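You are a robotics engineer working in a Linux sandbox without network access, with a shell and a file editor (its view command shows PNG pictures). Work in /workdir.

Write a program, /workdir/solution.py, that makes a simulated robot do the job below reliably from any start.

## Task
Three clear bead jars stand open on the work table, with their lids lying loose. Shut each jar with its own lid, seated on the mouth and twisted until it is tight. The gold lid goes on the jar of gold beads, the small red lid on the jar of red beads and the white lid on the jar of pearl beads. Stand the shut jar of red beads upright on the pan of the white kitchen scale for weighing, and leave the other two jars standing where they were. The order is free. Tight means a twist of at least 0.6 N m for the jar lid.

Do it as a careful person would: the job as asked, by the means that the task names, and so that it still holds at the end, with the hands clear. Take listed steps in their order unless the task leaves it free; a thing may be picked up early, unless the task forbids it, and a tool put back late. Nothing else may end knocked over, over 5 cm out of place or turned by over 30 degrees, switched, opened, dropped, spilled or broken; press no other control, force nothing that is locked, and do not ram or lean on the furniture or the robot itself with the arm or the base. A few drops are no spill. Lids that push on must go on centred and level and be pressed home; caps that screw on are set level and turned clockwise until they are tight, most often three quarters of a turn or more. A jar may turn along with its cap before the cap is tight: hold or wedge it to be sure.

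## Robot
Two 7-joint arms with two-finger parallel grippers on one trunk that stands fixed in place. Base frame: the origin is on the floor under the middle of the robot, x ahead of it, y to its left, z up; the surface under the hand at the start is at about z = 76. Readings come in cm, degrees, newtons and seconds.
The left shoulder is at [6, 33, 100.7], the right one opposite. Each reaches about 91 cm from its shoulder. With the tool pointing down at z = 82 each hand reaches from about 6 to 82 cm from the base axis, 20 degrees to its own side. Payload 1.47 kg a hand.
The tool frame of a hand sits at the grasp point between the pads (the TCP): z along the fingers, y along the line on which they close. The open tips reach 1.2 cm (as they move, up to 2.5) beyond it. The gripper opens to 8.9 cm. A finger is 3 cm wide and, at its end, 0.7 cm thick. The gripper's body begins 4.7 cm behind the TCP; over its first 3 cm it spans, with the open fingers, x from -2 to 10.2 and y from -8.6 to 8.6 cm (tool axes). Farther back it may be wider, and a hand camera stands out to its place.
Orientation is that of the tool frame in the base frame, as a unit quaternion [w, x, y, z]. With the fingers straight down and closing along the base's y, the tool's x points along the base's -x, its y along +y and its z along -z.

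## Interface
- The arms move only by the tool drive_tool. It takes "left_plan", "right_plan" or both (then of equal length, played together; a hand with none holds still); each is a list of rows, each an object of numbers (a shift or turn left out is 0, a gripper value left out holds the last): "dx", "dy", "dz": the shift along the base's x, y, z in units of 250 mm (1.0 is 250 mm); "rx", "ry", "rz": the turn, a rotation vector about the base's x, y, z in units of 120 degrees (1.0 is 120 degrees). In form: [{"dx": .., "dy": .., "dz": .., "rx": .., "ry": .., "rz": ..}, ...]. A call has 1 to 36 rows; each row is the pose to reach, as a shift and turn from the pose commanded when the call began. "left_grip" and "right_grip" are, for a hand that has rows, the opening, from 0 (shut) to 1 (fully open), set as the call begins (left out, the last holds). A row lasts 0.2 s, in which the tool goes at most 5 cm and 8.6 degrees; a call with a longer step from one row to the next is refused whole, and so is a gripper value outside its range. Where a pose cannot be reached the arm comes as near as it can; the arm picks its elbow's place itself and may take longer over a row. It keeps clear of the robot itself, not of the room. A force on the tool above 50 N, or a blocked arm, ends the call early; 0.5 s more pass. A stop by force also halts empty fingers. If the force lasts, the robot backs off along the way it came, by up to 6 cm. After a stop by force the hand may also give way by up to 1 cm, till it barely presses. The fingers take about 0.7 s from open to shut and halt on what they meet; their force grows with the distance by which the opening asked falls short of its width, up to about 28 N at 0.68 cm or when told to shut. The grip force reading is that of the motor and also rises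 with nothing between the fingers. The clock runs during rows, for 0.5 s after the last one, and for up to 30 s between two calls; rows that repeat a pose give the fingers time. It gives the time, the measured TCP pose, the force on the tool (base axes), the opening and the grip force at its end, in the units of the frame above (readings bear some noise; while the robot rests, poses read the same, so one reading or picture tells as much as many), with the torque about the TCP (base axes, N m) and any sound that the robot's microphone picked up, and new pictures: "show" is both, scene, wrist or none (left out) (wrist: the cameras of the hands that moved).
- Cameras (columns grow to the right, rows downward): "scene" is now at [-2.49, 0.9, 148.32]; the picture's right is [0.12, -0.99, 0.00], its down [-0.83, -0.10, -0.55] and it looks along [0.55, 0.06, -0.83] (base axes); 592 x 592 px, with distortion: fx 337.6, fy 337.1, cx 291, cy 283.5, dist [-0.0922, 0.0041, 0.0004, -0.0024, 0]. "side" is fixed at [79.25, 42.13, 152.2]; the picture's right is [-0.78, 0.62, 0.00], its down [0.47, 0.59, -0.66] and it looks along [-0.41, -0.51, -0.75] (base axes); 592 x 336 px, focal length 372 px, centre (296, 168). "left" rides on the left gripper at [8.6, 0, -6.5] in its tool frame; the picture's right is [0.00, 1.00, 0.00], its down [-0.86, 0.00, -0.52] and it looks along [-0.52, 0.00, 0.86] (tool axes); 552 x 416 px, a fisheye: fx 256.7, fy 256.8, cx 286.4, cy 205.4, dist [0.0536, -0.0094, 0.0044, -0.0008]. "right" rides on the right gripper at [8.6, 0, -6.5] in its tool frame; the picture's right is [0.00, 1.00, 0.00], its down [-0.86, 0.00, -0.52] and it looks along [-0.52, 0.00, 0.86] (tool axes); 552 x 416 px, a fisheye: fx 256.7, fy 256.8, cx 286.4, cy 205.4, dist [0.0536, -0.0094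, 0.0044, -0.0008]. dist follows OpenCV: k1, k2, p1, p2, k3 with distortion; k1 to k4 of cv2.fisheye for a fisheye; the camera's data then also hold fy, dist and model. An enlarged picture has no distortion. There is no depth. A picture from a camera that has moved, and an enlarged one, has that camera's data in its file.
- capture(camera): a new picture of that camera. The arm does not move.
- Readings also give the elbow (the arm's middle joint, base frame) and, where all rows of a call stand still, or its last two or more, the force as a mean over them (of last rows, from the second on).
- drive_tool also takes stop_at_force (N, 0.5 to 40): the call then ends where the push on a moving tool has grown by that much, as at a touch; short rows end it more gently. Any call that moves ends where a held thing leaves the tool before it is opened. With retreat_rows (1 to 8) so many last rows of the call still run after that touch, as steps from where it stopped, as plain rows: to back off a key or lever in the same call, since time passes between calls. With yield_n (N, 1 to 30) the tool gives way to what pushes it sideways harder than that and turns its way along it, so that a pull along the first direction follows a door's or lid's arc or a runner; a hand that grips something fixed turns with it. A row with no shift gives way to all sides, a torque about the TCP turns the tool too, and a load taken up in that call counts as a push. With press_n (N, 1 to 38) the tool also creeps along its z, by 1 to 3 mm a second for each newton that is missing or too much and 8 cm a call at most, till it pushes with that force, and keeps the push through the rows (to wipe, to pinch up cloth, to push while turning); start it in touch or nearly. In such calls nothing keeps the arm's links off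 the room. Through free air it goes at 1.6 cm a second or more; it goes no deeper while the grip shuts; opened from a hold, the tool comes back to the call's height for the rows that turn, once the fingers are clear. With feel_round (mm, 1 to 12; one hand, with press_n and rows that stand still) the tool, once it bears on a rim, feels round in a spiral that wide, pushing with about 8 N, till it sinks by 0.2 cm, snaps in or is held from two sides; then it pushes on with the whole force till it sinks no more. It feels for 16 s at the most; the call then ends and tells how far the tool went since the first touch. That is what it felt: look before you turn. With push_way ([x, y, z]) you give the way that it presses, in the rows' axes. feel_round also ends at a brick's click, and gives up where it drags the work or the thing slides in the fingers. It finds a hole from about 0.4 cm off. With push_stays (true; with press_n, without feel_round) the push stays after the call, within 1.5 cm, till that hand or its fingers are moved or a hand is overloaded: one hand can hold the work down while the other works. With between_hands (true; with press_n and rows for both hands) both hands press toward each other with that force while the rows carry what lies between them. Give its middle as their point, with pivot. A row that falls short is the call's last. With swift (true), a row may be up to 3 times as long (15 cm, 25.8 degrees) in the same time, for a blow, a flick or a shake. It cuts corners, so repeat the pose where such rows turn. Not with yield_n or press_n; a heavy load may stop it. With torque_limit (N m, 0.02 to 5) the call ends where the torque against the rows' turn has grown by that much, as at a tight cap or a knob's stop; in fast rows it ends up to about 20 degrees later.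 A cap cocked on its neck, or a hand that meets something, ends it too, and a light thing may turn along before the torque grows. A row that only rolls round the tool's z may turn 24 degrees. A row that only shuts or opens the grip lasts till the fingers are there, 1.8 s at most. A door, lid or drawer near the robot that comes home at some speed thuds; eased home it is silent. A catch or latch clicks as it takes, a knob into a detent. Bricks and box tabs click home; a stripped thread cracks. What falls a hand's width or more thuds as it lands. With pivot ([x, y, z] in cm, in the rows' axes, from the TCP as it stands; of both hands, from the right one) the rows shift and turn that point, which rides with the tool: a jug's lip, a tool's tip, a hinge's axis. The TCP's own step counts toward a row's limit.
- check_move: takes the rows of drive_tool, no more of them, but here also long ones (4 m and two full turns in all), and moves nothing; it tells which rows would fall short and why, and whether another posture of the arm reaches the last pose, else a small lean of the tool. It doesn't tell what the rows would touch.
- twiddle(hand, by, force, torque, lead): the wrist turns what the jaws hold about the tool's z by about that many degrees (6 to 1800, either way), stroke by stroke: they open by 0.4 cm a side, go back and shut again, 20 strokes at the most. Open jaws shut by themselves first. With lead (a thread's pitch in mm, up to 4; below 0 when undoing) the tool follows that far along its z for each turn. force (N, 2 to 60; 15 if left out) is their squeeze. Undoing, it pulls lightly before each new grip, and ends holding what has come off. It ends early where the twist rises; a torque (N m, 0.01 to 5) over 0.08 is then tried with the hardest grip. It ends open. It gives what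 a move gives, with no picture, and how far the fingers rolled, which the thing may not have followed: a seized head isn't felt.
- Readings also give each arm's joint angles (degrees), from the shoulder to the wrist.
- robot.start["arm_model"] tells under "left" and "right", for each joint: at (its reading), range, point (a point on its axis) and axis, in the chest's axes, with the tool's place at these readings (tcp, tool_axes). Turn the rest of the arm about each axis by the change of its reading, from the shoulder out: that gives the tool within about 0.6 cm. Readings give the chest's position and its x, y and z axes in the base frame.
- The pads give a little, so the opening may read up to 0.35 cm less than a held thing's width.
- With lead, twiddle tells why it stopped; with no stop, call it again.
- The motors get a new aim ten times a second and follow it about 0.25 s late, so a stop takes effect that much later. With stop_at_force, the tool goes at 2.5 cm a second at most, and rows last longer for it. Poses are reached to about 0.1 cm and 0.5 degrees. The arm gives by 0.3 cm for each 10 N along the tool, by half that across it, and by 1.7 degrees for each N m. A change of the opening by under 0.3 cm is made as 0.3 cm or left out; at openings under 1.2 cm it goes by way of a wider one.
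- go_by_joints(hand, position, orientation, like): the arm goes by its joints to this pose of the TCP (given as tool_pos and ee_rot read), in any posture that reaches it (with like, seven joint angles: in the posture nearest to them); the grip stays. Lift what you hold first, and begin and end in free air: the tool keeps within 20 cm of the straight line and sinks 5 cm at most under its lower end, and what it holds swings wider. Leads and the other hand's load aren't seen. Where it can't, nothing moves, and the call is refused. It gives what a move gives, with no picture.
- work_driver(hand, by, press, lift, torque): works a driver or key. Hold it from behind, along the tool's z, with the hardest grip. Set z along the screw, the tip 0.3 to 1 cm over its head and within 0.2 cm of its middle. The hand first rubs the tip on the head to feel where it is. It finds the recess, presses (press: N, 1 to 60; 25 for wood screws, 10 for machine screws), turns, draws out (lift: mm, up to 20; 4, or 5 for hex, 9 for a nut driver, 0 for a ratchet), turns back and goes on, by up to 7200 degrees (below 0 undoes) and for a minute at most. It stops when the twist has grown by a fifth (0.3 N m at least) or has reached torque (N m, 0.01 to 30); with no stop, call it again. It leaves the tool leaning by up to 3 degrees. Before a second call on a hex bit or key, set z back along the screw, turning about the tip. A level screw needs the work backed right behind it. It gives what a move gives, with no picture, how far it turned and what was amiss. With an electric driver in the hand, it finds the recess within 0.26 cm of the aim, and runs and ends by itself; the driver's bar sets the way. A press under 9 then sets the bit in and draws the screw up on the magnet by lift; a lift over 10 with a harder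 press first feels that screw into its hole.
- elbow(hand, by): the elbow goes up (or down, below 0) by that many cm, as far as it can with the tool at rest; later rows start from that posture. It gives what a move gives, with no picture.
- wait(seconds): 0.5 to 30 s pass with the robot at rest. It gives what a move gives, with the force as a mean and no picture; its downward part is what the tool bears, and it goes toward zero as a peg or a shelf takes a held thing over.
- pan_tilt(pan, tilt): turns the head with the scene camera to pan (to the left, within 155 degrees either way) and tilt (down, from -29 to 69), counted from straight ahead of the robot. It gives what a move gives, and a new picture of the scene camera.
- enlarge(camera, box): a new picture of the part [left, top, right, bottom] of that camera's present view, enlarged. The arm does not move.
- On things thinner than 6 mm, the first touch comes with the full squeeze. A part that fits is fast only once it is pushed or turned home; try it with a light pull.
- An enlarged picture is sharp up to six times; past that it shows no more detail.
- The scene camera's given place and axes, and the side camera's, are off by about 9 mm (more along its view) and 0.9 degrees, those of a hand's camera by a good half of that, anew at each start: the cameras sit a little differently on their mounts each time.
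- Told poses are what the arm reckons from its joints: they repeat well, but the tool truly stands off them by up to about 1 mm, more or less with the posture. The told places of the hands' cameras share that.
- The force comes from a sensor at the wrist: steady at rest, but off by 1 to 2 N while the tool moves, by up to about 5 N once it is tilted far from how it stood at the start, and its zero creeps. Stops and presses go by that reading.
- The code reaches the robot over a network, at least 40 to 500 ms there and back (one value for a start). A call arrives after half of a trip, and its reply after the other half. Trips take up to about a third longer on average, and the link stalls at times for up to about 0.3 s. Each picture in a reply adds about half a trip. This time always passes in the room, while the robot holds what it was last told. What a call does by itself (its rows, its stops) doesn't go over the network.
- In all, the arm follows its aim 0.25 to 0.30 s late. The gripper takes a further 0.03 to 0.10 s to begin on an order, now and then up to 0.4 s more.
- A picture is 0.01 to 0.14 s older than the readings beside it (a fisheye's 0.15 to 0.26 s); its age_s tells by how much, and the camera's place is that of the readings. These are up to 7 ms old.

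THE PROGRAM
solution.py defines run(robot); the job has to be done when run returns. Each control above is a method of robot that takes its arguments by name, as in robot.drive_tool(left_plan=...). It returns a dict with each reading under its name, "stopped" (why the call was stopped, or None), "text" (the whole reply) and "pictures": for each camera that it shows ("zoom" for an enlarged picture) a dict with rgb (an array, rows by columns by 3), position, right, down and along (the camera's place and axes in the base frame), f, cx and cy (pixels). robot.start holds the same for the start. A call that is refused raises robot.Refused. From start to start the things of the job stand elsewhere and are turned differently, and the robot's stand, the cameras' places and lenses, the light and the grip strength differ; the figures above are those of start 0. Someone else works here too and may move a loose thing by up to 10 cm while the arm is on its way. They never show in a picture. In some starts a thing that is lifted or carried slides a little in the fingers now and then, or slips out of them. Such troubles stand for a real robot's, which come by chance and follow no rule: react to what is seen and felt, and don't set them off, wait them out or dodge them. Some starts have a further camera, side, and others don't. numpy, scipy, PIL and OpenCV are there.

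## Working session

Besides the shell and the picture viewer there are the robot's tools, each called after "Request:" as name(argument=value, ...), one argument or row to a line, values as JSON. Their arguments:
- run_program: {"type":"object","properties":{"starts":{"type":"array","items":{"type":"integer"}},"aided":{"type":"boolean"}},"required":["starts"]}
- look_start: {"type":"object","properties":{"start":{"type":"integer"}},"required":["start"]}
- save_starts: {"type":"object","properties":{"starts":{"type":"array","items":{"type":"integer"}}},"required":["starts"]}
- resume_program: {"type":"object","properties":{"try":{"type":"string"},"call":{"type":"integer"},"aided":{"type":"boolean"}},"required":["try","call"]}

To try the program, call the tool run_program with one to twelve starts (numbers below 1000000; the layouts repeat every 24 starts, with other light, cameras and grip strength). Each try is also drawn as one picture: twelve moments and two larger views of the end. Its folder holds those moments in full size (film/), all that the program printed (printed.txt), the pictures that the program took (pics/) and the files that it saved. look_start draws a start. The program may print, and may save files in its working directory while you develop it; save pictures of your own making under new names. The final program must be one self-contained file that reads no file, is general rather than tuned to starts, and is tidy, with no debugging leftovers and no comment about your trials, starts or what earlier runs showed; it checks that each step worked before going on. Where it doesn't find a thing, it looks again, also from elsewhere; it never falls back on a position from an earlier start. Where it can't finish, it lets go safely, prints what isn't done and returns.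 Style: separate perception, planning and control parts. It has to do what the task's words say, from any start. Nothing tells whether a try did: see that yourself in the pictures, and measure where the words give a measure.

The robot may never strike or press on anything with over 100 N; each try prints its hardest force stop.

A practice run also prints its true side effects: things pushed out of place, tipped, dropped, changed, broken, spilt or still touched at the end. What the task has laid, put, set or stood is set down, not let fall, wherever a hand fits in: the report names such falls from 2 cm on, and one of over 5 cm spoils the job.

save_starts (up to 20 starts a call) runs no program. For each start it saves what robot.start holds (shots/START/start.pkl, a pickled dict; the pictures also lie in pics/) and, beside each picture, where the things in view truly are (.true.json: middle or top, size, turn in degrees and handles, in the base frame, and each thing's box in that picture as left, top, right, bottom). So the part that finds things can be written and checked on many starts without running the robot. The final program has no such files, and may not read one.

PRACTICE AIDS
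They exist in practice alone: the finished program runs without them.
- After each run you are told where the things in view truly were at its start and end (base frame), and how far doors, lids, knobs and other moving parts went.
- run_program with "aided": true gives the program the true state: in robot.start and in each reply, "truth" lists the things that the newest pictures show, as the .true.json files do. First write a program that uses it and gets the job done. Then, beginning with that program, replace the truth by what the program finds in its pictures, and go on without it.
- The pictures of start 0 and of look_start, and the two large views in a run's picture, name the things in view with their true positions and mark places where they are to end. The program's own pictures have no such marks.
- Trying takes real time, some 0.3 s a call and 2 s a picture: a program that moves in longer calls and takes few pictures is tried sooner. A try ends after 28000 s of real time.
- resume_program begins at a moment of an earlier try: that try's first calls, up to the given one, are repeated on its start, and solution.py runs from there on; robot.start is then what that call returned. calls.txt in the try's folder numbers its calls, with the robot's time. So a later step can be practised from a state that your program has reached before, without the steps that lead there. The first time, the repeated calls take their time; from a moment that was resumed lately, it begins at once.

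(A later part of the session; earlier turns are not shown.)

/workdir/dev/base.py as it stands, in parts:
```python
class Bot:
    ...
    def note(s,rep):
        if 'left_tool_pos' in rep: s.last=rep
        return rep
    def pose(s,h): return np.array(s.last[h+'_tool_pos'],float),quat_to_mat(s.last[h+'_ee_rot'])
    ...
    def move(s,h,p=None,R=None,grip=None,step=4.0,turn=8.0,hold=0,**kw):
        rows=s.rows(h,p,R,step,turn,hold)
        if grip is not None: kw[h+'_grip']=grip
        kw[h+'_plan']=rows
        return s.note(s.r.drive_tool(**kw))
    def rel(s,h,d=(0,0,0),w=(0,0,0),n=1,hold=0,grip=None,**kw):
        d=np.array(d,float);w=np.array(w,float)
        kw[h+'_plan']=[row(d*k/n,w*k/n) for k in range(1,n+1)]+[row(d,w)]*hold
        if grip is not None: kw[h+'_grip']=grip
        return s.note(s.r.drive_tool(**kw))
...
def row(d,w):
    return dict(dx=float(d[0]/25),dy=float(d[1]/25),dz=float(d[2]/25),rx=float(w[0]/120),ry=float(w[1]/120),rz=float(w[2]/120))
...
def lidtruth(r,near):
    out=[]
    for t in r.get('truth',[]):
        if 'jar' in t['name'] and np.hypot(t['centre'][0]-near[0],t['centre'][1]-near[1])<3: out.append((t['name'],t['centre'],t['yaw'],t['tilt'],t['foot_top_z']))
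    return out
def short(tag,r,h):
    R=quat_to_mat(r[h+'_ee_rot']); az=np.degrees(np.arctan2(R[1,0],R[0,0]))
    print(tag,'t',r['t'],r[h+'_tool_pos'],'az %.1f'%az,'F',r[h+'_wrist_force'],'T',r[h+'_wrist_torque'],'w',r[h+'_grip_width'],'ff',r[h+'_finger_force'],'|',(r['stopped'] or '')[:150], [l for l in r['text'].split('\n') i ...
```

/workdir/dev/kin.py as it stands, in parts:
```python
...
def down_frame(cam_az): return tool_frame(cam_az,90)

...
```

Request:
resume_program(
  try="runs/006_start2",
  call=23,
  aided=true,
)

```text
start 2: the program ran to its end; ended at 294 s after 201 calls; force stops 0; side effects: pearl jar is still touched; pearl jar/cap is still touched; picture: runs/008_start2/film.png
truly, at the start (base frame, cm): gold bead jar middle [68.5, 18.8, 80.4], turned 99.0 degrees; red bead jar middle [46.7, 7.4, 80.4], turned 74.0 degrees; pearl bead jar middle [58.3, 9.0, 80.4], turned 127.0 degrees; kitchen scale pan top [55.8, -22.0, 77.8], turned -90.0 degrees; kitchen scale tare button middle [47.3, -26.2, 77.9], slid to -0.0 (shut 0.0, open 0.2); kitchen scale middle [54.0, -22.0, 76.9], turned -90.0 degrees; jar lid middle [51.0, 19.0, 76.6], turned -90.0 degrees; jar lid middle [62.0, 31.0, 76.6], turned -90.0 degrees; jar lid middle [72.0, -16.0, 76.6], turned -90.0 degrees
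truly, at the end (base frame, cm): gold bead jar middle [68.5, 18.8, 80.4], turned 99.0 degrees; red bead jar middle [46.7, 7.4, 80.4], turned 74.0 degrees; pearl bead jar middle [58.2, 9.0, 80.4], turned 128.0 degrees; jar lid middle [58.5, 9.3, 85.7], turned -90.0 degrees; jar lid middle [62.0, 31.0, 76.6], turned -90.0 degrees; jar lid middle [72.0, -16.0, 76.6], turned -90.0 degrees; teal tassel middle [85.1, -2.2, 76.6], turned 11.0 degrees; kitchen scale middle [54.0, -22.0, 76.9], turned -90.0 degrees; glass bowl middle [88.7, 6.1, 78.4], turned -90.0 degrees; lower front lock middle [88.4, 18.1, 80.5], turned to -0.0 degrees (shut 0.0, open 80.0); upper front lock middle [89.2, 18.2, 83.1], turned to -0.0 degrees (shut 0.0, open 80.0); front leg foot section middle [90.7, 18.2, 84.6], slid to -0.0 (shut 0.0, open 15.0); front leg section middle [91.4, 18.3, 86.7], slid to -0.0 (shut 0.0, open 15.0); kitchen scale tare button middle [47.3, -26.2, 77.9], slid to -0.0 (shut 0.0, open 0.2); front tripod leg middle [93.2, 18.4, 91.9], turned to -0.0 degrees (shut -1.0, open 16.0); front leg brace middle [94.5, 18.3, 84.6], turned to 0.0 degrees (shut -2.0, open 60.0)
truly, parts that move: kitchen scale tare button slides from 0 (shut) to 2 (open) mm: -0 at the start, -0 to -0 on the way, -0 at the end; lower front lock turns from 0 (shut) to 80 (open) degrees: -0 at the start, -0 to -0 on the way, -0 at the end; upper front lock turns from 0 (shut) to 80 (open) degrees: -0 at the start, -0 to -0 on the way, -0 at the end; front leg foot section slides from 0 (shut) to 150 (open) mm: -0 at the start, -0 to -0 on the way, -0 at the end; front leg section slides from 0 (shut) to 150 (open) mm: -0 at the start, -0 to -0 on the way, -0 at the end; front tripod leg turns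 from -1 (shut) to 16 (open) degrees: -0 at the start, -0 to -0 on the way, -0 at the end; front leg brace turns from -2 (shut) to 60 (open) degrees: 0 at the start, 0 to 0 on the way, 0 at the end
e-01 8.739e+01] 87.39 F [-0.4  0.3  3.2] contact -1.9 0.1 [58.25, 7.99, 80.38] 4.54
grid 0.0 0.3 [7.00e-02 2.50e-01 8.74e+01] 87.39 F [-0.1 -0.2  2.9] contact 1.5 -0.2 [58.23, 8.01, 80.38] 4.54
grid 0.1 -0.3 [ 0.13 -0.32 87.4 ] 87.4 F [-0.5  0.5  3.1] contact -3.5 -0.1 [58.25, 7.99, 80.38] 4.54
grid 0.1 -0.2 [ 0.1  -0.23 87.37] 87.37 F [-0.8  0.6  3.3] contact -2.1 -1.1 [58.25, 7.99, 80.38] 4.54
grid 0.1 -0.1 [ 0.13 -0.14 87.38] 87.38 F [-0.7  0.4  3.3] contact -1.9 0.3 [58.25, 7.99, 80.38] 4.54
grid 0.1 0.0 [1.30e-01 5.00e-02 8.74e+01] 87.38 F [-0.7  0.6  3.3] contact -1.9 -0.5 [58.25, 7.99, 80.38] 4.54
grid 0.1 0.1 [1.300e-01 3.000e-02 8.739e+01] 87.39 F [-0.7  0.6  3.3] contact -1.9 -0.5 [58.25, 7.99, 80.38] 4.54
grid 0.1 0.2 [ 0.14  0.2  87.37] 87.37 F [0.5 0.3 2.9] contact -2.5 -0.3 [58.24, 7.99, 80.38] 4.54
grid 0.1 0.3 [ 0.21  0.3  87.38] 87.38 F [0.4 0.  3.2] contact -2.2 1.6 [58.24, 8.0, 80.38] 4.54
grid 0.2 -0.3 [ 0.27 -0.35 87.39] 87.39 F [-0.7  0.3  3.2] contact -3.2 0.1 [58.25, 7.99, 80.38] 4.54
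grid 0.2 -0.2 [ 0.2  -0.17 87.37] 87.37 F [-0.3  0.   2.9] contact -2.1 2.4 [58.25, 7.99, 80.38] 4.54
grid 0.2 -0.1 [ 0.29 -0.17 87.4 ] 87.4 F [0.3 0.2 3. ] contact -1.6 0.2 [58.24, 7.99, 80.38] 4.54
grid 0.2 0.0 [ 2.500e-01 -5.000e-02  8.737e+01] 87.37 F [-0.4  0.5  2.7] contact -0.7 -1.6 [58.25, 7.99, 80.38] 4.54
grid 0.2 0.1 [2.200e-01 8.000e-02 8.738e+01] 87.38 F [0.7 0.1 2.8] contact -2.1 1.3 [58.24, 7.99, 80.38] 4.54
grid 0.2 0.2 [ 0.22  0.15 87.38] 87.38 F [0.3 0.  2.6] contact -2.6 1.2 [58.24, 7.99, 80.38] 4.54
grid 0.2 0.3 [ 0.27  0.25 87.38] 87.38 F [0.2 0.4 3.1] contact -0.2 -1.0 [58.24, 7.99, 80.38] 4.54
grid 0.3 -0.3 [ 0.37 -0.34 87.37] 87.38 F [0.3 0.3 3.3] contact -1.1 -0.5 [58.24, 7.99, 80.38] 4.54
grid 0.3 -0.2 [ 0.38 -0.22 87.36] 87.36 F [-0.2  0.   2.9] contact -0.5 2.1 [58.24, 8.0, 80.38] 4.54
grid 0.3 -0.1 [ 0.3  -0.12 87.38] 87.38 F [-0.5  0.5  3.1] contact -1.5 -1.7 [58.25, 7.99, 80.38] 4.54
grid 0.3 0.0 [ 2.800e-01 -2.000e-02  8.739e+01] 87.39 F [-1.1  0.6  3.4] contact -1.2 -1.0 [58.24, 7.99, 80.38] 4.54
grid 0.3 0.1 [3.400e-01 8.000e-02 8.737e+01] 87.37 F [ 0.8 -0.1  2.6] contact -1.6 1.3 [58.24, 7.99, 80.38] 4.54
grid 0.3 0.2 [ 0.38  0.19 87.36] 87.36 F [0.1 0.  2.8] contact -1.9 0.7 [58.24, 7.99, 80.38] 4.54
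grid 0.3 0.3 [ 0.31  0.33 87.4 ] 87.39 F [-0.7  0.3  3.1] contact -1.3 0.7 [58.25, 8.0, 80.38] 4.54
[('pearl bead jar', [58.2, 9.0, 80.4], 128.0, 0, [76.0, 84.8]), ('jar lid', [58.5, 9.3, 85.8], -90.0, 0, [85.1, 86.4])]
```

```bash
cd /workdir/runs/008_start2; cut -c1-200 printed.txt | head -32
```

```text
[0.1 0.1 0. ] [-0.02  0.02  0.  ]
grid -0.3 -0.3 [-0.36 -0.33 87.38] 87.38 F [-1.2  0.6  3.6] contact 0.0 1.0 [58.24, 8.01, 80.42] 4.54
grid -0.3 -0.2 [-0.25 -0.23 87.4 ] 87.39 F [-0.9  0.4  3.5] contact 1.8 -0.6 [58.24, 8.01, 80.42] 4.54
grid -0.3 -0.1 [-0.26 -0.11 87.37] 87.37 F [-0.2  0.2  2.8] contact 0.5 1.6 [58.23, 8.01, 80.42] 4.54
grid -0.3 0.0 [-2.80e-01 -1.00e-02  8.74e+01] 87.39 F [-0.1  0.   3. ] contact 0.1 3.0 [58.24, 8.0, 80.42] 4.54
grid -0.3 0.1 [-0.31  0.09 87.4 ] 87.39 F [-0.5  0.3  3.1] contact 1.1 -2.5 [58.24, 8.01, 80.42] 4.54
grid -0.3 0.2 [-0.3   0.22 87.41] 87.4 F [-0.5  0.   3. ] contact -0.9 0.0 [58.23, 8.01, 80.42] 4.54
grid -0.3 0.3 [-0.35  0.32 87.4 ] 87.4 F [-0.5  0.2  3.1] contact 0.1 -2.1 [58.24, 8.01, 80.42] 4.54
grid -0.2 -0.3 [-0.16 -0.28 87.39] 87.38 F [0.1 0.1 2.7] contact 1.8 1.0 [58.24, 8.01, 80.42] 4.54
grid -0.2 -0.2 [-0.09 -0.24 87.39] 87.39 F [-0.4  0.3  3.2] contact -1.9 1.0 [58.24, 8.01, 80.42] 4.54
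grid -0.2 -0.1 [-1.500e-01 -6.000e-02  8.737e+01] 87.37 F [-0.8  0.2  3.2] contact 2.5 1.7 [58.24, 8.01, 80.42] 4.54
grid -0.2 0.0 [-1.600e-01 -2.000e-02  8.738e+01] 87.37 F [0.6 0.4 2.7] contact 1.6 -0.4 [58.23, 8.01, 80.42] 4.54
grid -0.2 0.1 [-0.12  0.09 87.38] 87.37 F [-0.6  0.3  3. ] contact 2.5 -0.9 [58.24, 8.0, 80.42] 4.54
grid -0.2 0.2 [-0.17  0.17 87.39] 87.39 F [-0.6  0.1  3. ] contact 2.5 0.2 [58.23, 8.0, 80.42] 4.54
grid -0.2 0.3 [-7.00e-02  2.50e-01  8.74e+01] 87.39 F [ 0.1 -0.1  2.7] contact 2.5 -1.8 [58.23, 8.01, 80.42] 4.54
grid -0.1 -0.3 [-8.000e-02 -3.000e-01  8.741e+01] 87.41 F [-0.8  0.5  3.6] contact -2.2 0.8 [58.24, 8.0, 80.42] 4.54
grid -0.1 -0.2 [-7.000e-02 -2.400e-01  8.741e+01] 87.41 F [-1.1  0.4  3.4] contact -1.8 2.3 [58.24, 8.01, 80.42] 4.54
grid -0.1 -0.1 [-7.000e-02 -3.000e-02  8.675e+01] 86.75 F [0.9 0.5 3.1] contact -1.1 0.5 [58.22, 8.01, 80.41] 4.54
grid -0.1 0.0 [-7.000e-02  0.000e+00  8.674e+01] 86.74 F [0.4 0.4 3.2] contact -0.3 -0.0 [58.23, 8.0, 80.4] 4.54
grid -0.1 0.1 [-6.000e-02  7.000e-02  8.738e+01] 87.19 F [ 0.  -0.2  0.3] contact 3.3 15.1 [58.22, 8.01, 80.39] 4.54
grid -0.1 0.2 [-0.13  0.16 87.4 ] 87.39 F [-0.2 -0.6  3.2] contact -1.1 -1.1 [58.23, 8.0, 80.39] 4.54
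grid -0.1 0.3 [-0.09  0.3  87.4 ] 87.4 F [ 0.3 -0.5  3. ] contact -0.6 -0.6 [58.22, 8.01, 80.39] 4.54
grid 0.0 -0.3 [ 5.000e-02 -2.600e-01  8.739e+01] 87.4 F [0.5 0.4 3. ] contact -2.4 -0.0 [58.22, 8.0, 80.39] 4.54
grid 0.0 -0.2 [ 6.000e-02 -1.900e-01  8.738e+01] 87.38 F [-0.7  0.3  3.3] contact -2.2 1.3 [58.23, 8.0, 80.39] 4.54
grid 0.0 -0.1 [-2.00e-02 -1.20e-01  8.74e+01] 87.39 F [-1.2  0.4  3.5] contact -0.8 2.3 [58.24, 8.0, 80.39] 4.54
grid 0.0 0.0 [-5.000e-02  0.000e+00  8.674e+01] 86.74 F [-0.9  0.7  3.4] contact -2.8 -0.8 [58.25, 7.99, 80.39] 4.54
grid 0.0 0.1 [7.00e-02 9.00e-02 8.74e+01] 87.4 F [-0.8  0.5  3.6] contact -1.9 -0.1 [58.25, 7.99, 80.38] 4.54
grid 0.0 0.2 [4.000e-02 1.800e-01 8.739e+01] 87.39 F [-0.4  0.3  3.2] contact -1.9 0.1 [58.25, 7.99, 80.38] 4.54
grid 0.0 0.3 [7.00e-02 2.50e-01 8.74e+01] 87.39 F [-0.1 -0.2  2.9] contact 1.5 -0.2 [58.23, 8.01, 80.38] 4.54
grid 0.1 -0.3 [ 0.13 -0.32 87.4 ] 87.4 F [-0.5  0.5  3.1] contact -3.5 -0.1 [58.25, 7.99, 80.38] 4.54
grid 0.1 -0.2 [ 0.1  -0.23 87.37] 87.37 F [-0.8  0.6  3.3] contact -2.1 -1.1 [58.25, 7.99, 80.38] 4.54
grid 0.1 -0.1 [ 0.13 -0.14 87.38] 87.38 F [-0.7  0.4  3.3] contact -1.9 0.3 [58.25, 7.99, 80.38] 4.54
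```

```bash
cd /workdir; cat > dev/e7.py <<'E'

def spiral(rmax,pitch,step,r0=0.03):
    pts=[];a=0;r=r0
    while r<rmax:
        pts.append([r*np.cos(a),r*np.sin(a),0]); a+=min(step/r,1.0); r=r0+pitch*a/(2*np.pi)
    return np.array(pts)
def run(robot):
    np.set_printoptions(suppress=True,precision=2)
    b=Bot(robot)
    J=np.array([58.19,9.08])
    R=down_frame(90)
    b.move('left',np.r_[J,88.2],R,hold=1)
    for mode in ('feel3','spiral4','spiral8'):
      for k,(rad,a) in enumerate([(.12,0),(.12,130),(.12,250),(.2,60),(.2,180),(.2,300),(.27,100),(.27,220)]):
        o=rad*np.array([np.cos(np.radians(a)),np.sin(np.radians(a))])
        b.move('left',np.r_[J+o,87.8],R,hold=1)
        r=b.rel('left',[0,0,-1.4],n=6,stop_at_force=3); p=np.array(r['left_tool_pos']); t0=r['t']
        if mode=='feel3':
            r=b.rel('left',hold=1,press_n=6,feel_round=3); ex=r.get('the left tool went since the first touch')
        else:
            S=spiral(0.33,0.06,0.07); ex=0; prev=np.zeros(3)
            for i in range(0,len(S),24):
                r=b.note(robot.drive_tool(left_plan=[row(s-prev,[0,0,0]) for s in S[i:i+24]],press_n=int(mode[-1]))); prev=S[i:i+24][-1]; ex+=1
                if r['left_tool_pos'][2]<p[2]-0.25 or r['stopped']: break
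        print(mode,rad,a,'from',p-np.r_[J,87.39],'to',np.array(r['left_tool_pos'])-np.r_[J,87.39],'dt %.1f'%(r['t']-t0),ex,r['left_wrist_force'],r['right_tool_pos'],(r['stopped'] or '')[:100])
        b.rel('left',[0,0,88.0-r['left_tool_pos'][2]],n=3)
    r=robot.capture(camera='right'); print(lidtruth(r,J))
E
cat dev/kin.py dev/base.py dev/e7.py > solution.py
```

```text
(no output)
```

Request:
resume_program(
  try="runs/006_start2",
  call=23,
)

```text
start 2: the program ran to its end; ended at 476 s after 133 calls; force stops 0; side effects: pearl jar is still touched; pearl jar/cap is still touched; picture: runs/009_start2/film.png
truly, at the start (base frame, cm): gold bead jar middle [68.5, 18.8, 80.4], turned 99.0 degrees; red bead jar middle [46.7, 7.4, 80.4], turned 74.0 degrees; pearl bead jar middle [58.3, 9.0, 80.4], turned 127.0 degrees; kitchen scale pan top [55.8, -22.0, 77.8], turned -90.0 degrees; kitchen scale tare button middle [47.3, -26.2, 77.9], slid to -0.0 (shut 0.0, open 0.2); kitchen scale middle [54.0, -22.0, 76.9], turned -90.0 degrees; jar lid middle [51.0, 19.0, 76.6], turned -90.0 degrees; jar lid middle [62.0, 31.0, 76.6], turned -90.0 degrees; jar lid middle [72.0, -16.0, 76.6], turned -90.0 degrees
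truly, at the end (base frame, cm): gold bead jar middle [68.5, 18.8, 80.4], turned 99.0 degrees; red bead jar middle [46.7, 7.4, 80.4], turned 74.0 degrees; pearl bead jar middle [58.1, 9.0, 80.4], turned 132.0 degrees; jar lid middle [58.3, 8.8, 85.9], turned -91.0 degrees; jar lid middle [62.0, 31.0, 76.6], turned -90.0 degrees; jar lid middle [72.0, -16.0, 76.6], turned -90.0 degrees; teal tassel middle [85.1, -2.2, 76.6], turned 11.0 degrees; kitchen scale middle [54.0, -22.0, 76.9], turned -90.0 degrees; glass bowl middle [88.7, 6.1, 78.4], turned -90.0 degrees; lower front lock middle [88.4, 18.1, 80.5], turned to -0.0 degrees (shut 0.0, open 80.0); upper front lock middle [89.2, 18.2, 83.1], turned to -0.0 degrees (shut 0.0, open 80.0); front leg foot section middle [90.7, 18.2, 84.6], slid to -0.0 (shut 0.0, open 15.0); front leg section middle [91.4, 18.3, 86.7], slid to -0.0 (shut 0.0, open 15.0); kitchen scale tare button middle [47.3, -26.2, 77.9], slid to -0.0 (shut 0.0, open 0.2); front tripod leg middle [93.2, 18.4, 91.9], turned to -0.0 degrees (shut -1.0, open 16.0); front leg brace middle [94.5, 18.3, 84.6], turned to 0.0 degrees (shut -2.0, open 60.0)
truly, parts that move: kitchen scale tare button slides from 0 (shut) to 2 (open) mm: -0 at the start, -0 to -0 on the way, -0 at the end; lower front lock turns from 0 (shut) to 80 (open) degrees: -0 at the start, -0 to -0 on the way, -0 at the end; upper front lock turns from 0 (shut) to 80 (open) degrees: -0 at the start, -0 to -0 on the way, -0 at the end; front leg foot section slides from 0 (shut) to 150 (open) mm: -0 at the start, -0 to -0 on the way, -0 at the end; front leg section slides from 0 (shut) to 150 (open) mm: -0 at the start, -0 to -0 on the way, -0 at the end; front tripod leg turns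 from -1 (shut) to 16 (open) degrees: -0 at the start, -0 to -0 on the way, -0 at the end; front leg brace turns from -2 (shut) to 60 (open) degrees: 0 at the start, 0 to 0 on the way, 0 at the end
-0.18  0.   -0.21] to [ 0.03  0.39 -0.86] dt 6.9 [0.16, 0.43, -0.64] [-0.2, 0.0, -0.2] [58.2, 8.21, 80.43] stopped in row 2 (left hand): it sank and bears again, or is held from two sides; the commanded pose
feel3 0.2 300 from [ 0.15 -0.16 -0.2 ] to [-0.28 -0.07 -0.2 ] dt 17.4 [-0.43, 0.13, 0.0] [0.7, -2.0, 6.4] [58.2, 8.23, 80.44] 
feel3 0.27 100 from [ 0.02  0.27 -0.89] to [-0.15  0.34 -0.89] dt 17.3 [-0.14, 0.09, 0.0] [0.3, -0.9, 6.7] [58.11, 8.2, 80.4] 
feel3 0.27 220 from [-0.18 -0.22 -0.23] to [-0.02  0.1  -0.92] dt 11.7 [0.13, 0.33, -0.68] [1.1, 0.8, 0.5] [58.2, 8.09, 80.35] stopped in row 2 (left hand): it sank and bears again, or is held from two sides; the commanded pose
spiral4 0.12 0 from [ 0.23  0.   -0.22] to [ 0.06 -0.1  -0.58] dt 11.0 2 [-0.4, 1.3, 0.5] [58.3, 7.96, 80.34] 
spiral4 0.12 130 from [-0.05  0.15 -0.82] to [ 0.1  -0.02 -0.9 ] dt 19.1 4 [-2.6, 0.4, 3.8] [58.24, 7.99, 80.34] 
spiral4 0.12 250 from [-0.06 -0.21 -0.25] to [-0.12 -0.08 -0.9 ] dt 16.5 3 [2.4, 4.2, 3.5] [58.12, 7.93, 80.3] 
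spiral4 0.2 60 from [ 0.15  0.15 -0.26] to [ 0.23  0.   -0.92] dt 19.4 4 [-6.3, -1.3, 3.6] [58.37, 8.03, 80.31] 
spiral4 0.2 180 from [-0.18  0.02 -0.27] to [-0.17  0.16 -0.91] dt 5.5 1 [3.4, -0.5, 2.3] [58.05, 8.15, 80.28] 
spiral4 0.2 300 from [ 0.1  -0.16 -0.25] to [ 0.16 -0.31 -0.25] dt 19.1 4 [-4.3, -0.4, 3.6] [58.38, 7.96, 80.27] 
spiral4 0.27 100 from [-0.05  0.24 -0.26] to [-0.05  0.15 -0.9 ] dt 11.0 2 [0.5, 0.0, 3.9] [58.14, 8.09, 80.27] 
spiral4 0.27 220 from [-0.27 -0.15 -0.22] to [-0.19 -0.01 -0.92] dt 16.5 3 [3.4, 3.9, 4.2] [58.06, 7.96, 80.23] 
spiral8 0.12 0 from [ 0.12 -0.02 -0.28] to [ 0.4  -0.2  -0.26] dt 19.1 4 [-4.7, -0.1, 8.0] [58.23, 7.96, 80.23] 
spiral8 0.12 130 from [-0.02  0.07 -0.89] to [ 0.1  -0.03 -0.92] dt 19.1 4 [-5.0, 1.2, 7.1] [58.28, 7.93, 80.21] 
spiral8 0.12 250 from [-0.02 -0.18 -0.26] to [ 0.13 -0.27 -0.29] dt 19.2 4 [-5.9, 1.1, 7.3] [58.27, 7.94, 80.23] 
spiral8 0.2 60 from [ 0.12  0.11 -0.24] to [ 0.33 -0.11 -0.26] dt 19.2 4 [-3.8, -0.8, 7.6] [58.21, 8.02, 80.21] 
spiral8 0.2 180 from [-0.17 -0.08 -0.25] to [-0.1   0.03 -0.92] dt 16.5 3 [1.9, 2.8, 7.4] [58.11, 8.02, 80.22] 
spiral8 0.2 300 from [ 0.14 -0.16 -0.27] to [ 0.42 -0.33 -0.25] dt 19.2 4 [-4.0, 0.1, 7.5] [58.27, 7.96, 80.2] 
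spiral8 0.27 100 from [-0.01  0.14 -0.26] to [-0.01  0.1  -0.92] dt 5.5 1 [-2.3, -1.1, 8.8] [58.19, 8.03, 80.19] 
spiral8 0.27 220 from [-0.23 -0.2  -0.27] to [ 0.04 -0.29 -0.27] dt 19.2 4 [-5.2, 2.1, 7.4] [58.32, 7.91, 80.2] 
[]
```

```bash
cd /workdir/runs/009_start2; cut -c1-250 printed.txt | head -32
```

```text
feel3 0.12 0 from [ 0.14 -0.02  0.02] to [ 0.06  0.12 -0.65] dt 3.8 [-0.13, 0.15, -0.65] [0.1, -0.2, 0.4] [58.25, 8.05, 80.42] stopped in row 2 (left hand): it sank and bears again, or is held from two sides; the commanded pose
feel3 0.12 130 from [ 0.02  0.12 -0.91] to [-0.11  0.16 -0.9 ] dt 17.3 [-0.12, 0.06, 0.0] [0.9, -1.2, 6.2] [58.11, 8.09, 80.42] 
feel3 0.12 250 from [ 0.05 -0.15 -0.24] to [ 0.04  0.22 -0.87] dt 6.2 [-0.06, 0.42, -0.63] [0.2, -0.5, 0.1] [58.22, 8.12, 80.41] stopped in row 2 (left hand): it sank and bears again, or is held from two sides; the commanded pose
feel3 0.2 60 from [ 0.12  0.18 -0.24] to [ 0.    0.35 -0.87] dt 6.1 [-0.14, 0.21, -0.64] [0.6, -0.8, 0.2] [58.17, 8.2, 80.42] stopped in row 2 (left hand): it sank and bears again, or is held from two sides; the commanded pose
feel3 0.2 180 from [-0.18  0.   -0.21] to [ 0.03  0.39 -0.86] dt 6.9 [0.16, 0.43, -0.64] [-0.2, 0.0, -0.2] [58.2, 8.21, 80.43] stopped in row 2 (left hand): it sank and bears again, or is held from two sides; the commanded pose
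feel3 0.2 300 from [ 0.15 -0.16 -0.2 ] to [-0.28 -0.07 -0.2 ] dt 17.4 [-0.43, 0.13, 0.0] [0.7, -2.0, 6.4] [58.2, 8.23, 80.44] 
feel3 0.27 100 from [ 0.02  0.27 -0.89] to [-0.15  0.34 -0.89] dt 17.3 [-0.14, 0.09, 0.0] [0.3, -0.9, 6.7] [58.11, 8.2, 80.4] 
feel3 0.27 220 from [-0.18 -0.22 -0.23] to [-0.02  0.1  -0.92] dt 11.7 [0.13, 0.33, -0.68] [1.1, 0.8, 0.5] [58.2, 8.09, 80.35] stopped in row 2 (left hand): it sank and bears again, or is held from two sides; the commanded pose
spiral4 0.12 0 from [ 0.23  0.   -0.22] to [ 0.06 -0.1  -0.58] dt 11.0 2 [-0.4, 1.3, 0.5] [58.3, 7.96, 80.34] 
spiral4 0.12 130 from [-0.05  0.15 -0.82] to [ 0.1  -0.02 -0.9 ] dt 19.1 4 [-2.6, 0.4, 3.8] [58.24, 7.99, 80.34] 
spiral4 0.12 250 from [-0.06 -0.21 -0.25] to [-0.12 -0.08 -0.9 ] dt 16.5 3 [2.4, 4.2, 3.5] [58.12, 7.93, 80.3] 
spiral4 0.2 60 from [ 0.15  0.15 -0.26] to [ 0.23  0.   -0.92] dt 19.4 4 [-6.3, -1.3, 3.6] [58.37, 8.03, 80.31] 
spiral4 0.2 180 from [-0.18  0.02 -0.27] to [-0.17  0.16 -0.91] dt 5.5 1 [3.4, -0.5, 2.3] [58.05, 8.15, 80.28] 
spiral4 0.2 300 from [ 0.1  -0.16 -0.25] to [ 0.16 -0.31 -0.25] dt 19.1 4 [-4.3, -0.4, 3.6] [58.38, 7.96, 80.27] 
spiral4 0.27 100 from [-0.05  0.24 -0.26] to [-0.05  0.15 -0.9 ] dt 11.0 2 [0.5, 0.0, 3.9] [58.14, 8.09, 80.27] 
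spiral4 0.27 220 from [-0.27 -0.15 -0.22] to [-0.19 -0.01 -0.92] dt 16.5 3 [3.4, 3.9, 4.2] [58.06, 7.96, 80.23] 
spiral8 0.12 0 from [ 0.12 -0.02 -0.28] to [ 0.4  -0.2  -0.26] dt 19.1 4 [-4.7, -0.1, 8.0] [58.23, 7.96, 80.23] 
spiral8 0.12 130 from [-0.02  0.07 -0.89] to [ 0.1  -0.03 -0.92] dt 19.1 4 [-5.0, 1.2, 7.1] [58.28, 7.93, 80.21] 
spiral8 0.12 250 from [-0.02 -0.18 -0.26] to [ 0.13 -0.27 -0.29] dt 19.2 4 [-5.9, 1.1, 7.3] [58.27, 7.94, 80.23] 
spiral8 0.2 60 from [ 0.12  0.11 -0.24] to [ 0.33 -0.11 -0.26] dt 19.2 4 [-3.8, -0.8, 7.6] [58.21, 8.02, 80.21] 
spiral8 0.2 180 from [-0.17 -0.08 -0.25] to [-0.1   0.03 -0.92] dt 16.5 3 [1.9, 2.8, 7.4] [58.11, 8.02, 80.22] 
spiral8 0.2 300 from [ 0.14 -0.16 -0.27] to [ 0.42 -0.33 -0.25] dt 19.2 4 [-4.0, 0.1, 7.5] [58.27, 7.96, 80.2] 
spiral8 0.27 100 from [-0.01  0.14 -0.26] to [-0.01  0.1  -0.92] dt 5.5 1 [-2.3, -1.1, 8.8] [58.19, 8.03, 80.19] 
spiral8 0.27 220 from [-0.23 -0.2  -0.27] to [ 0.04 -0.29 -0.27] dt 19.2 4 [-5.2, 2.1, 7.4] [58.32, 7.91, 80.2] 
[]
```

```bash
cd /workdir; sed -n 20,30p runs/009_start2/calls.txt; cat > dev/e8.py <<'E'

def run(robot):
    np.set_printoptions(suppress=True,precision=2)
    b=Bot(robot)
    J=np.array([58.3,9.0])
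    short('start',b.last,'left')
    r=robot.capture(camera='right'); print(lidtruth(r,J))
    z=b.pose('left')[0][2]; C=b.pose('left')[0][:2]
    r=b.rel('left',d=[0,0,-0.15],hold=1); short('push',r,'left')
    for k in range(14):
        r=b.rel('left',d=[0,0,-0.04],w=[0,0,-45],n=9,torque_limit=0.2); short('turn',r,'left'); print('     ',r['right_tool_pos'],r['right_wrist_torque'],r['right_wrist_force'])
        stop=r['stopped']
        r=robot.capture(camera='right'); print(lidtruth(r,J))
        if stop: break
        z-=0.04
        r=b.rel('left',grip=0.62,hold=1)
        r=b.move('left',np.r_[C,z],down_frame(115)); short(' back',r,'left')
        r=b.move('left',np.r_[C,z],down_frame(115)); short(' back',r,'left')
        r=b.rel('left',grip=0.0,hold=1); short(' shut',r,'left')
    r=b.rel('left',grip=0.62,hold=1)
    r=b.move('left',np.r_[C,z],down_frame(125)); short(' back',r,'left')
    r=b.move('left',np.r_[C,z],down_frame(125)); short(' back',r,'left')
    r=b.rel('left',grip=0.0,hold=1); short(' shut',r,'left')
    for k in range(18):
        r=b.rel('left',w=[0,0,-4],n=2,hold=2); short('inch',r,'left'); print('     ',r['right_tool_pos'],r['right_wrist_torque'],r['right_wrist_force'],lidtruth(r,J))
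    r=robot.capture(camera='right'); print(lidtruth(r,J))
E
cat dev/kin.py dev/base.py dev/e8.py > solution.py
```

```text
20 26.5 s check_move
21 26.7 s check_move
22 28.2 s drive_tool
23 30.6 s drive_tool
24 32.4 s drive_tool
25 33.4 s drive_tool
26 35.0 s drive_tool
27 38.8 s drive_tool
28 40.0 s drive_tool
29 41.1 s drive_tool
30 43.4 s drive_tool
```

Request:
resume_program(
  try="runs/009_start2",
  call=27,
  aided=true,
)

```text
start 2: the program ran to its end; ended at 119 s after 57 calls; force stops 0; side effects: pearl jar is still touched; pearl jar/cap is still touched; picture: runs/010_start2/film.png
truly, at the start (base frame, cm): gold bead jar middle [68.5, 18.8, 80.4], turned 99.0 degrees; red bead jar middle [46.7, 7.4, 80.4], turned 74.0 degrees; pearl bead jar middle [58.3, 9.0, 80.4], turned 127.0 degrees; kitchen scale pan top [55.8, -22.0, 77.8], turned -90.0 degrees; kitchen scale tare button middle [47.3, -26.2, 77.9], slid to -0.0 (shut 0.0, open 0.2); kitchen scale middle [54.0, -22.0, 76.9], turned -90.0 degrees; jar lid middle [51.0, 19.0, 76.6], turned -90.0 degrees; jar lid middle [62.0, 31.0, 76.6], turned -90.0 degrees; jar lid middle [72.0, -16.0, 76.6], turned -90.0 degrees
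truly, at the end (base frame, cm): gold bead jar middle [68.5, 18.8, 80.4], turned 99.0 degrees; red bead jar middle [46.7, 7.4, 80.4], turned 74.0 degrees; pearl bead jar middle [58.0, 8.8, 80.5], turned 97.0 degrees; kitchen scale pan top [55.8, -22.0, 77.8], turned -90.0 degrees; jar lid middle [58.0, 8.7, 84.6], turned -31.0 degrees; jar lid middle [62.0, 31.0, 76.6], turned -90.0 degrees; bugle bead middle [85.6, 6.0, 76.1], turned 0.0 degrees; jar lid middle [72.0, -16.0, 76.6], turned -90.0 degrees; teal tassel middle [85.1, -2.2, 76.6], turned 11.0 degrees; kitchen scale middle [54.0, -22.0, 76.9], turned -90.0 degrees; glass bowl middle [88.7, 6.1, 78.4], turned -90.0 degrees; lower front lock middle [88.4, 18.1, 80.5], turned to -0.0 degrees (shut 0.0, open 80.0); upper front lock middle [89.2, 18.2, 83.1], turned to -0.0 degrees (shut 0.0, open 80.0); front leg foot section middle [90.7, 18.2, 84.6], slid to -0.0 (shut 0.0, open 15.0); front leg section middle [91.4, 18.3, 86.7], slid to -0.0 (shut 0.0, open 15.0); kitchen scale tare button middle [47.3, -26.2, 77.9], slid to -0.0 (shut 0.0, open 0.2)
truly, parts that move: kitchen scale tare button slides from 0 (shut) to 2 (open) mm: -0 at the start, -0 to -0 on the way, -0 at the end; upper front lock turns from 0 (shut) to 80 (open) degrees: -0 at the start, -0 to -0 on the way, -0 at the end; lower front lock turns from 0 (shut) to 80 (open) degrees: -0 at the start, -0 to -0 on the way, -0 at the end; front leg foot section slides from 0 (shut) to 150 (open) mm: -0 at the start, -0 to -0 on the way, -0 at the end; front leg section slides from 0 (shut) to 150 (open) mm: -0 at the start, -0 to -0 on the way, -0 at the end; front tripod leg turns from -1 (shut) to 16 (open) degrees: -0 at the start, -0 to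 -0 on the way, -0 at the end; front leg brace turns from -2 (shut) to 60 (open) degrees: 0 at the start, 0 to 0 on the way, 0 at the end
, [76.0, 84.8]), ('jar lid', [58.2, 8.8, 84.5], -14.0, 0, [83.8, 85.2])]
inch t 108.5 [58.28, 9.29, 86.53] az 82.5 F [2.8, 0.3, -0.1] T [0.0, 0.01, 0.83] w 4.46 ff 26.6 |  []
      [58.25, 8.05, 80.42] [-0.14, -0.17, -0.94] [-3.8, 0.6, 1.3] [('pearl bead jar', [58.2, 8.9, 80.4], 110.0, 0, [76.0, 84.8]), ('jar lid', [58.2, 8.9, 84.5], -18.0, 0, [83.8, 85.2])]
inch t 110.0 [58.33, 9.31, 86.54] az 78.2 F [3.2, 1.4, -0.1] T [0.07, -0.05, 0.58] w 4.46 ff 26.3 |  []
      [58.24, 7.97, 80.41] [-0.14, -0.13, -0.72] [-4.5, -0.9, 1.3] [('pearl bead jar', [58.2, 9.0, 80.4], 105.0, 0, [76.0, 84.8]), ('jar lid', [58.2, 9.0, 84.5], -23.0, 0, [83.8, 85.2])]
inch t 111.5 [58.33, 9.29, 86.54] az 74.8 F [3.0, 0.1, -0.1] T [0.02, -0.03, 0.99] w 4.46 ff 26.6 |  []
      [58.22, 8.03, 80.43] [-0.22, -0.17, -1.09] [-3.8, 0.9, 1.5] [('pearl bead jar', [58.2, 9.0, 80.4], 102.0, 0, [76.0, 84.8]), ('jar lid', [58.2, 8.9, 84.5], -26.0, 0, [83.8, 85.2])]
inch t 113.0 [58.31, 9.26, 86.55] az 71.6 F [4.5, -0.3, 0.0] T [0.02, -0.04, 1.25] w 4.46 ff 26.8 |  []
      [58.2, 8.06, 80.44] [-0.24, -0.29, -1.37] [-5.4, 0.9, 1.6] [('pearl bead jar', [58.2, 8.9, 80.4], 100.0, 1, [76.0, 84.9]), ('jar lid', [58.2, 8.9, 84.5], -28.0, 1, [83.8, 85.2])]
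inch t 114.5 [58.34, 9.19, 86.59] az 67.6 F [5.0, -1.1, 0.0] T [0.07, 0.01, 1.32] w 4.54 ff 27.5 |  []
      [58.19, 8.12, 80.43] [-0.32, -0.32, -1.45] [-5.8, 1.3, 2.1] [('pearl bead jar', [58.2, 8.9, 80.4], 98.0, 1, [76.0, 84.9]), ('jar lid', [58.2, 8.8, 84.5], -31.0, 1, [83.8, 85.2])]
inch t 116.0 [58.37, 9.3, 86.55] az 63.1 F [5.3, -0.5, 0.1] T [0.02, 0.06, 1.06] w 4.54 ff 27.9 |  []
      [58.14, 8.12, 80.44] [-0.2, -0.38, -1.19] [-6.1, 0.5, 2.2] [('pearl bead jar', [58.1, 8.8, 80.5], 98.0, 2, [76.0, 84.9]), ('jar lid', [58.1, 8.7, 84.5], -31.0, 2, [83.8, 85.3])]
inch t 117.5 [58.44, 9.38, 86.57] az 59.0 F [6.1, 0.4, -0.1] T [0.06, 0.02, 0.92] w 4.57 ff 28.2 |  []
      [58.11, 8.12, 80.43] [-0.14, -0.42, -1.01] [-6.8, -0.1, 2.3] [('pearl bead jar', [58.1, 8.8, 80.5], 98.0, 2, [76.0, 85.0]), ('jar lid', [58.0, 8.7, 84.6], -31.0, 2, [83.8, 85.3])]
inch t 119.0 [58.5, 9.43, 86.58] az 54.9 F [6.7, 1.0, -0.1] T [0.09, 0.04, 0.88] w 4.54 ff 27.8 |  []
      [58.06, 8.13, 80.43] [-0.2, -0.42, -0.97] [-7.9, -0.6, 3.1] [('pearl bead jar', [58.0, 8.8, 80.5], 97.0, 2, [75.9, 85.0]), ('jar lid', [58.0, 8.7, 84.6], -31.0, 2, [83.8, 85.3])]
[('pearl bead jar', [58.0, 8.8, 80.5], 97.0, 2, [75.9, 85.0]), ('jar lid', [58.0, 8.7, 84.6], -31.0, 2, [83.8, 85.3])]
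```

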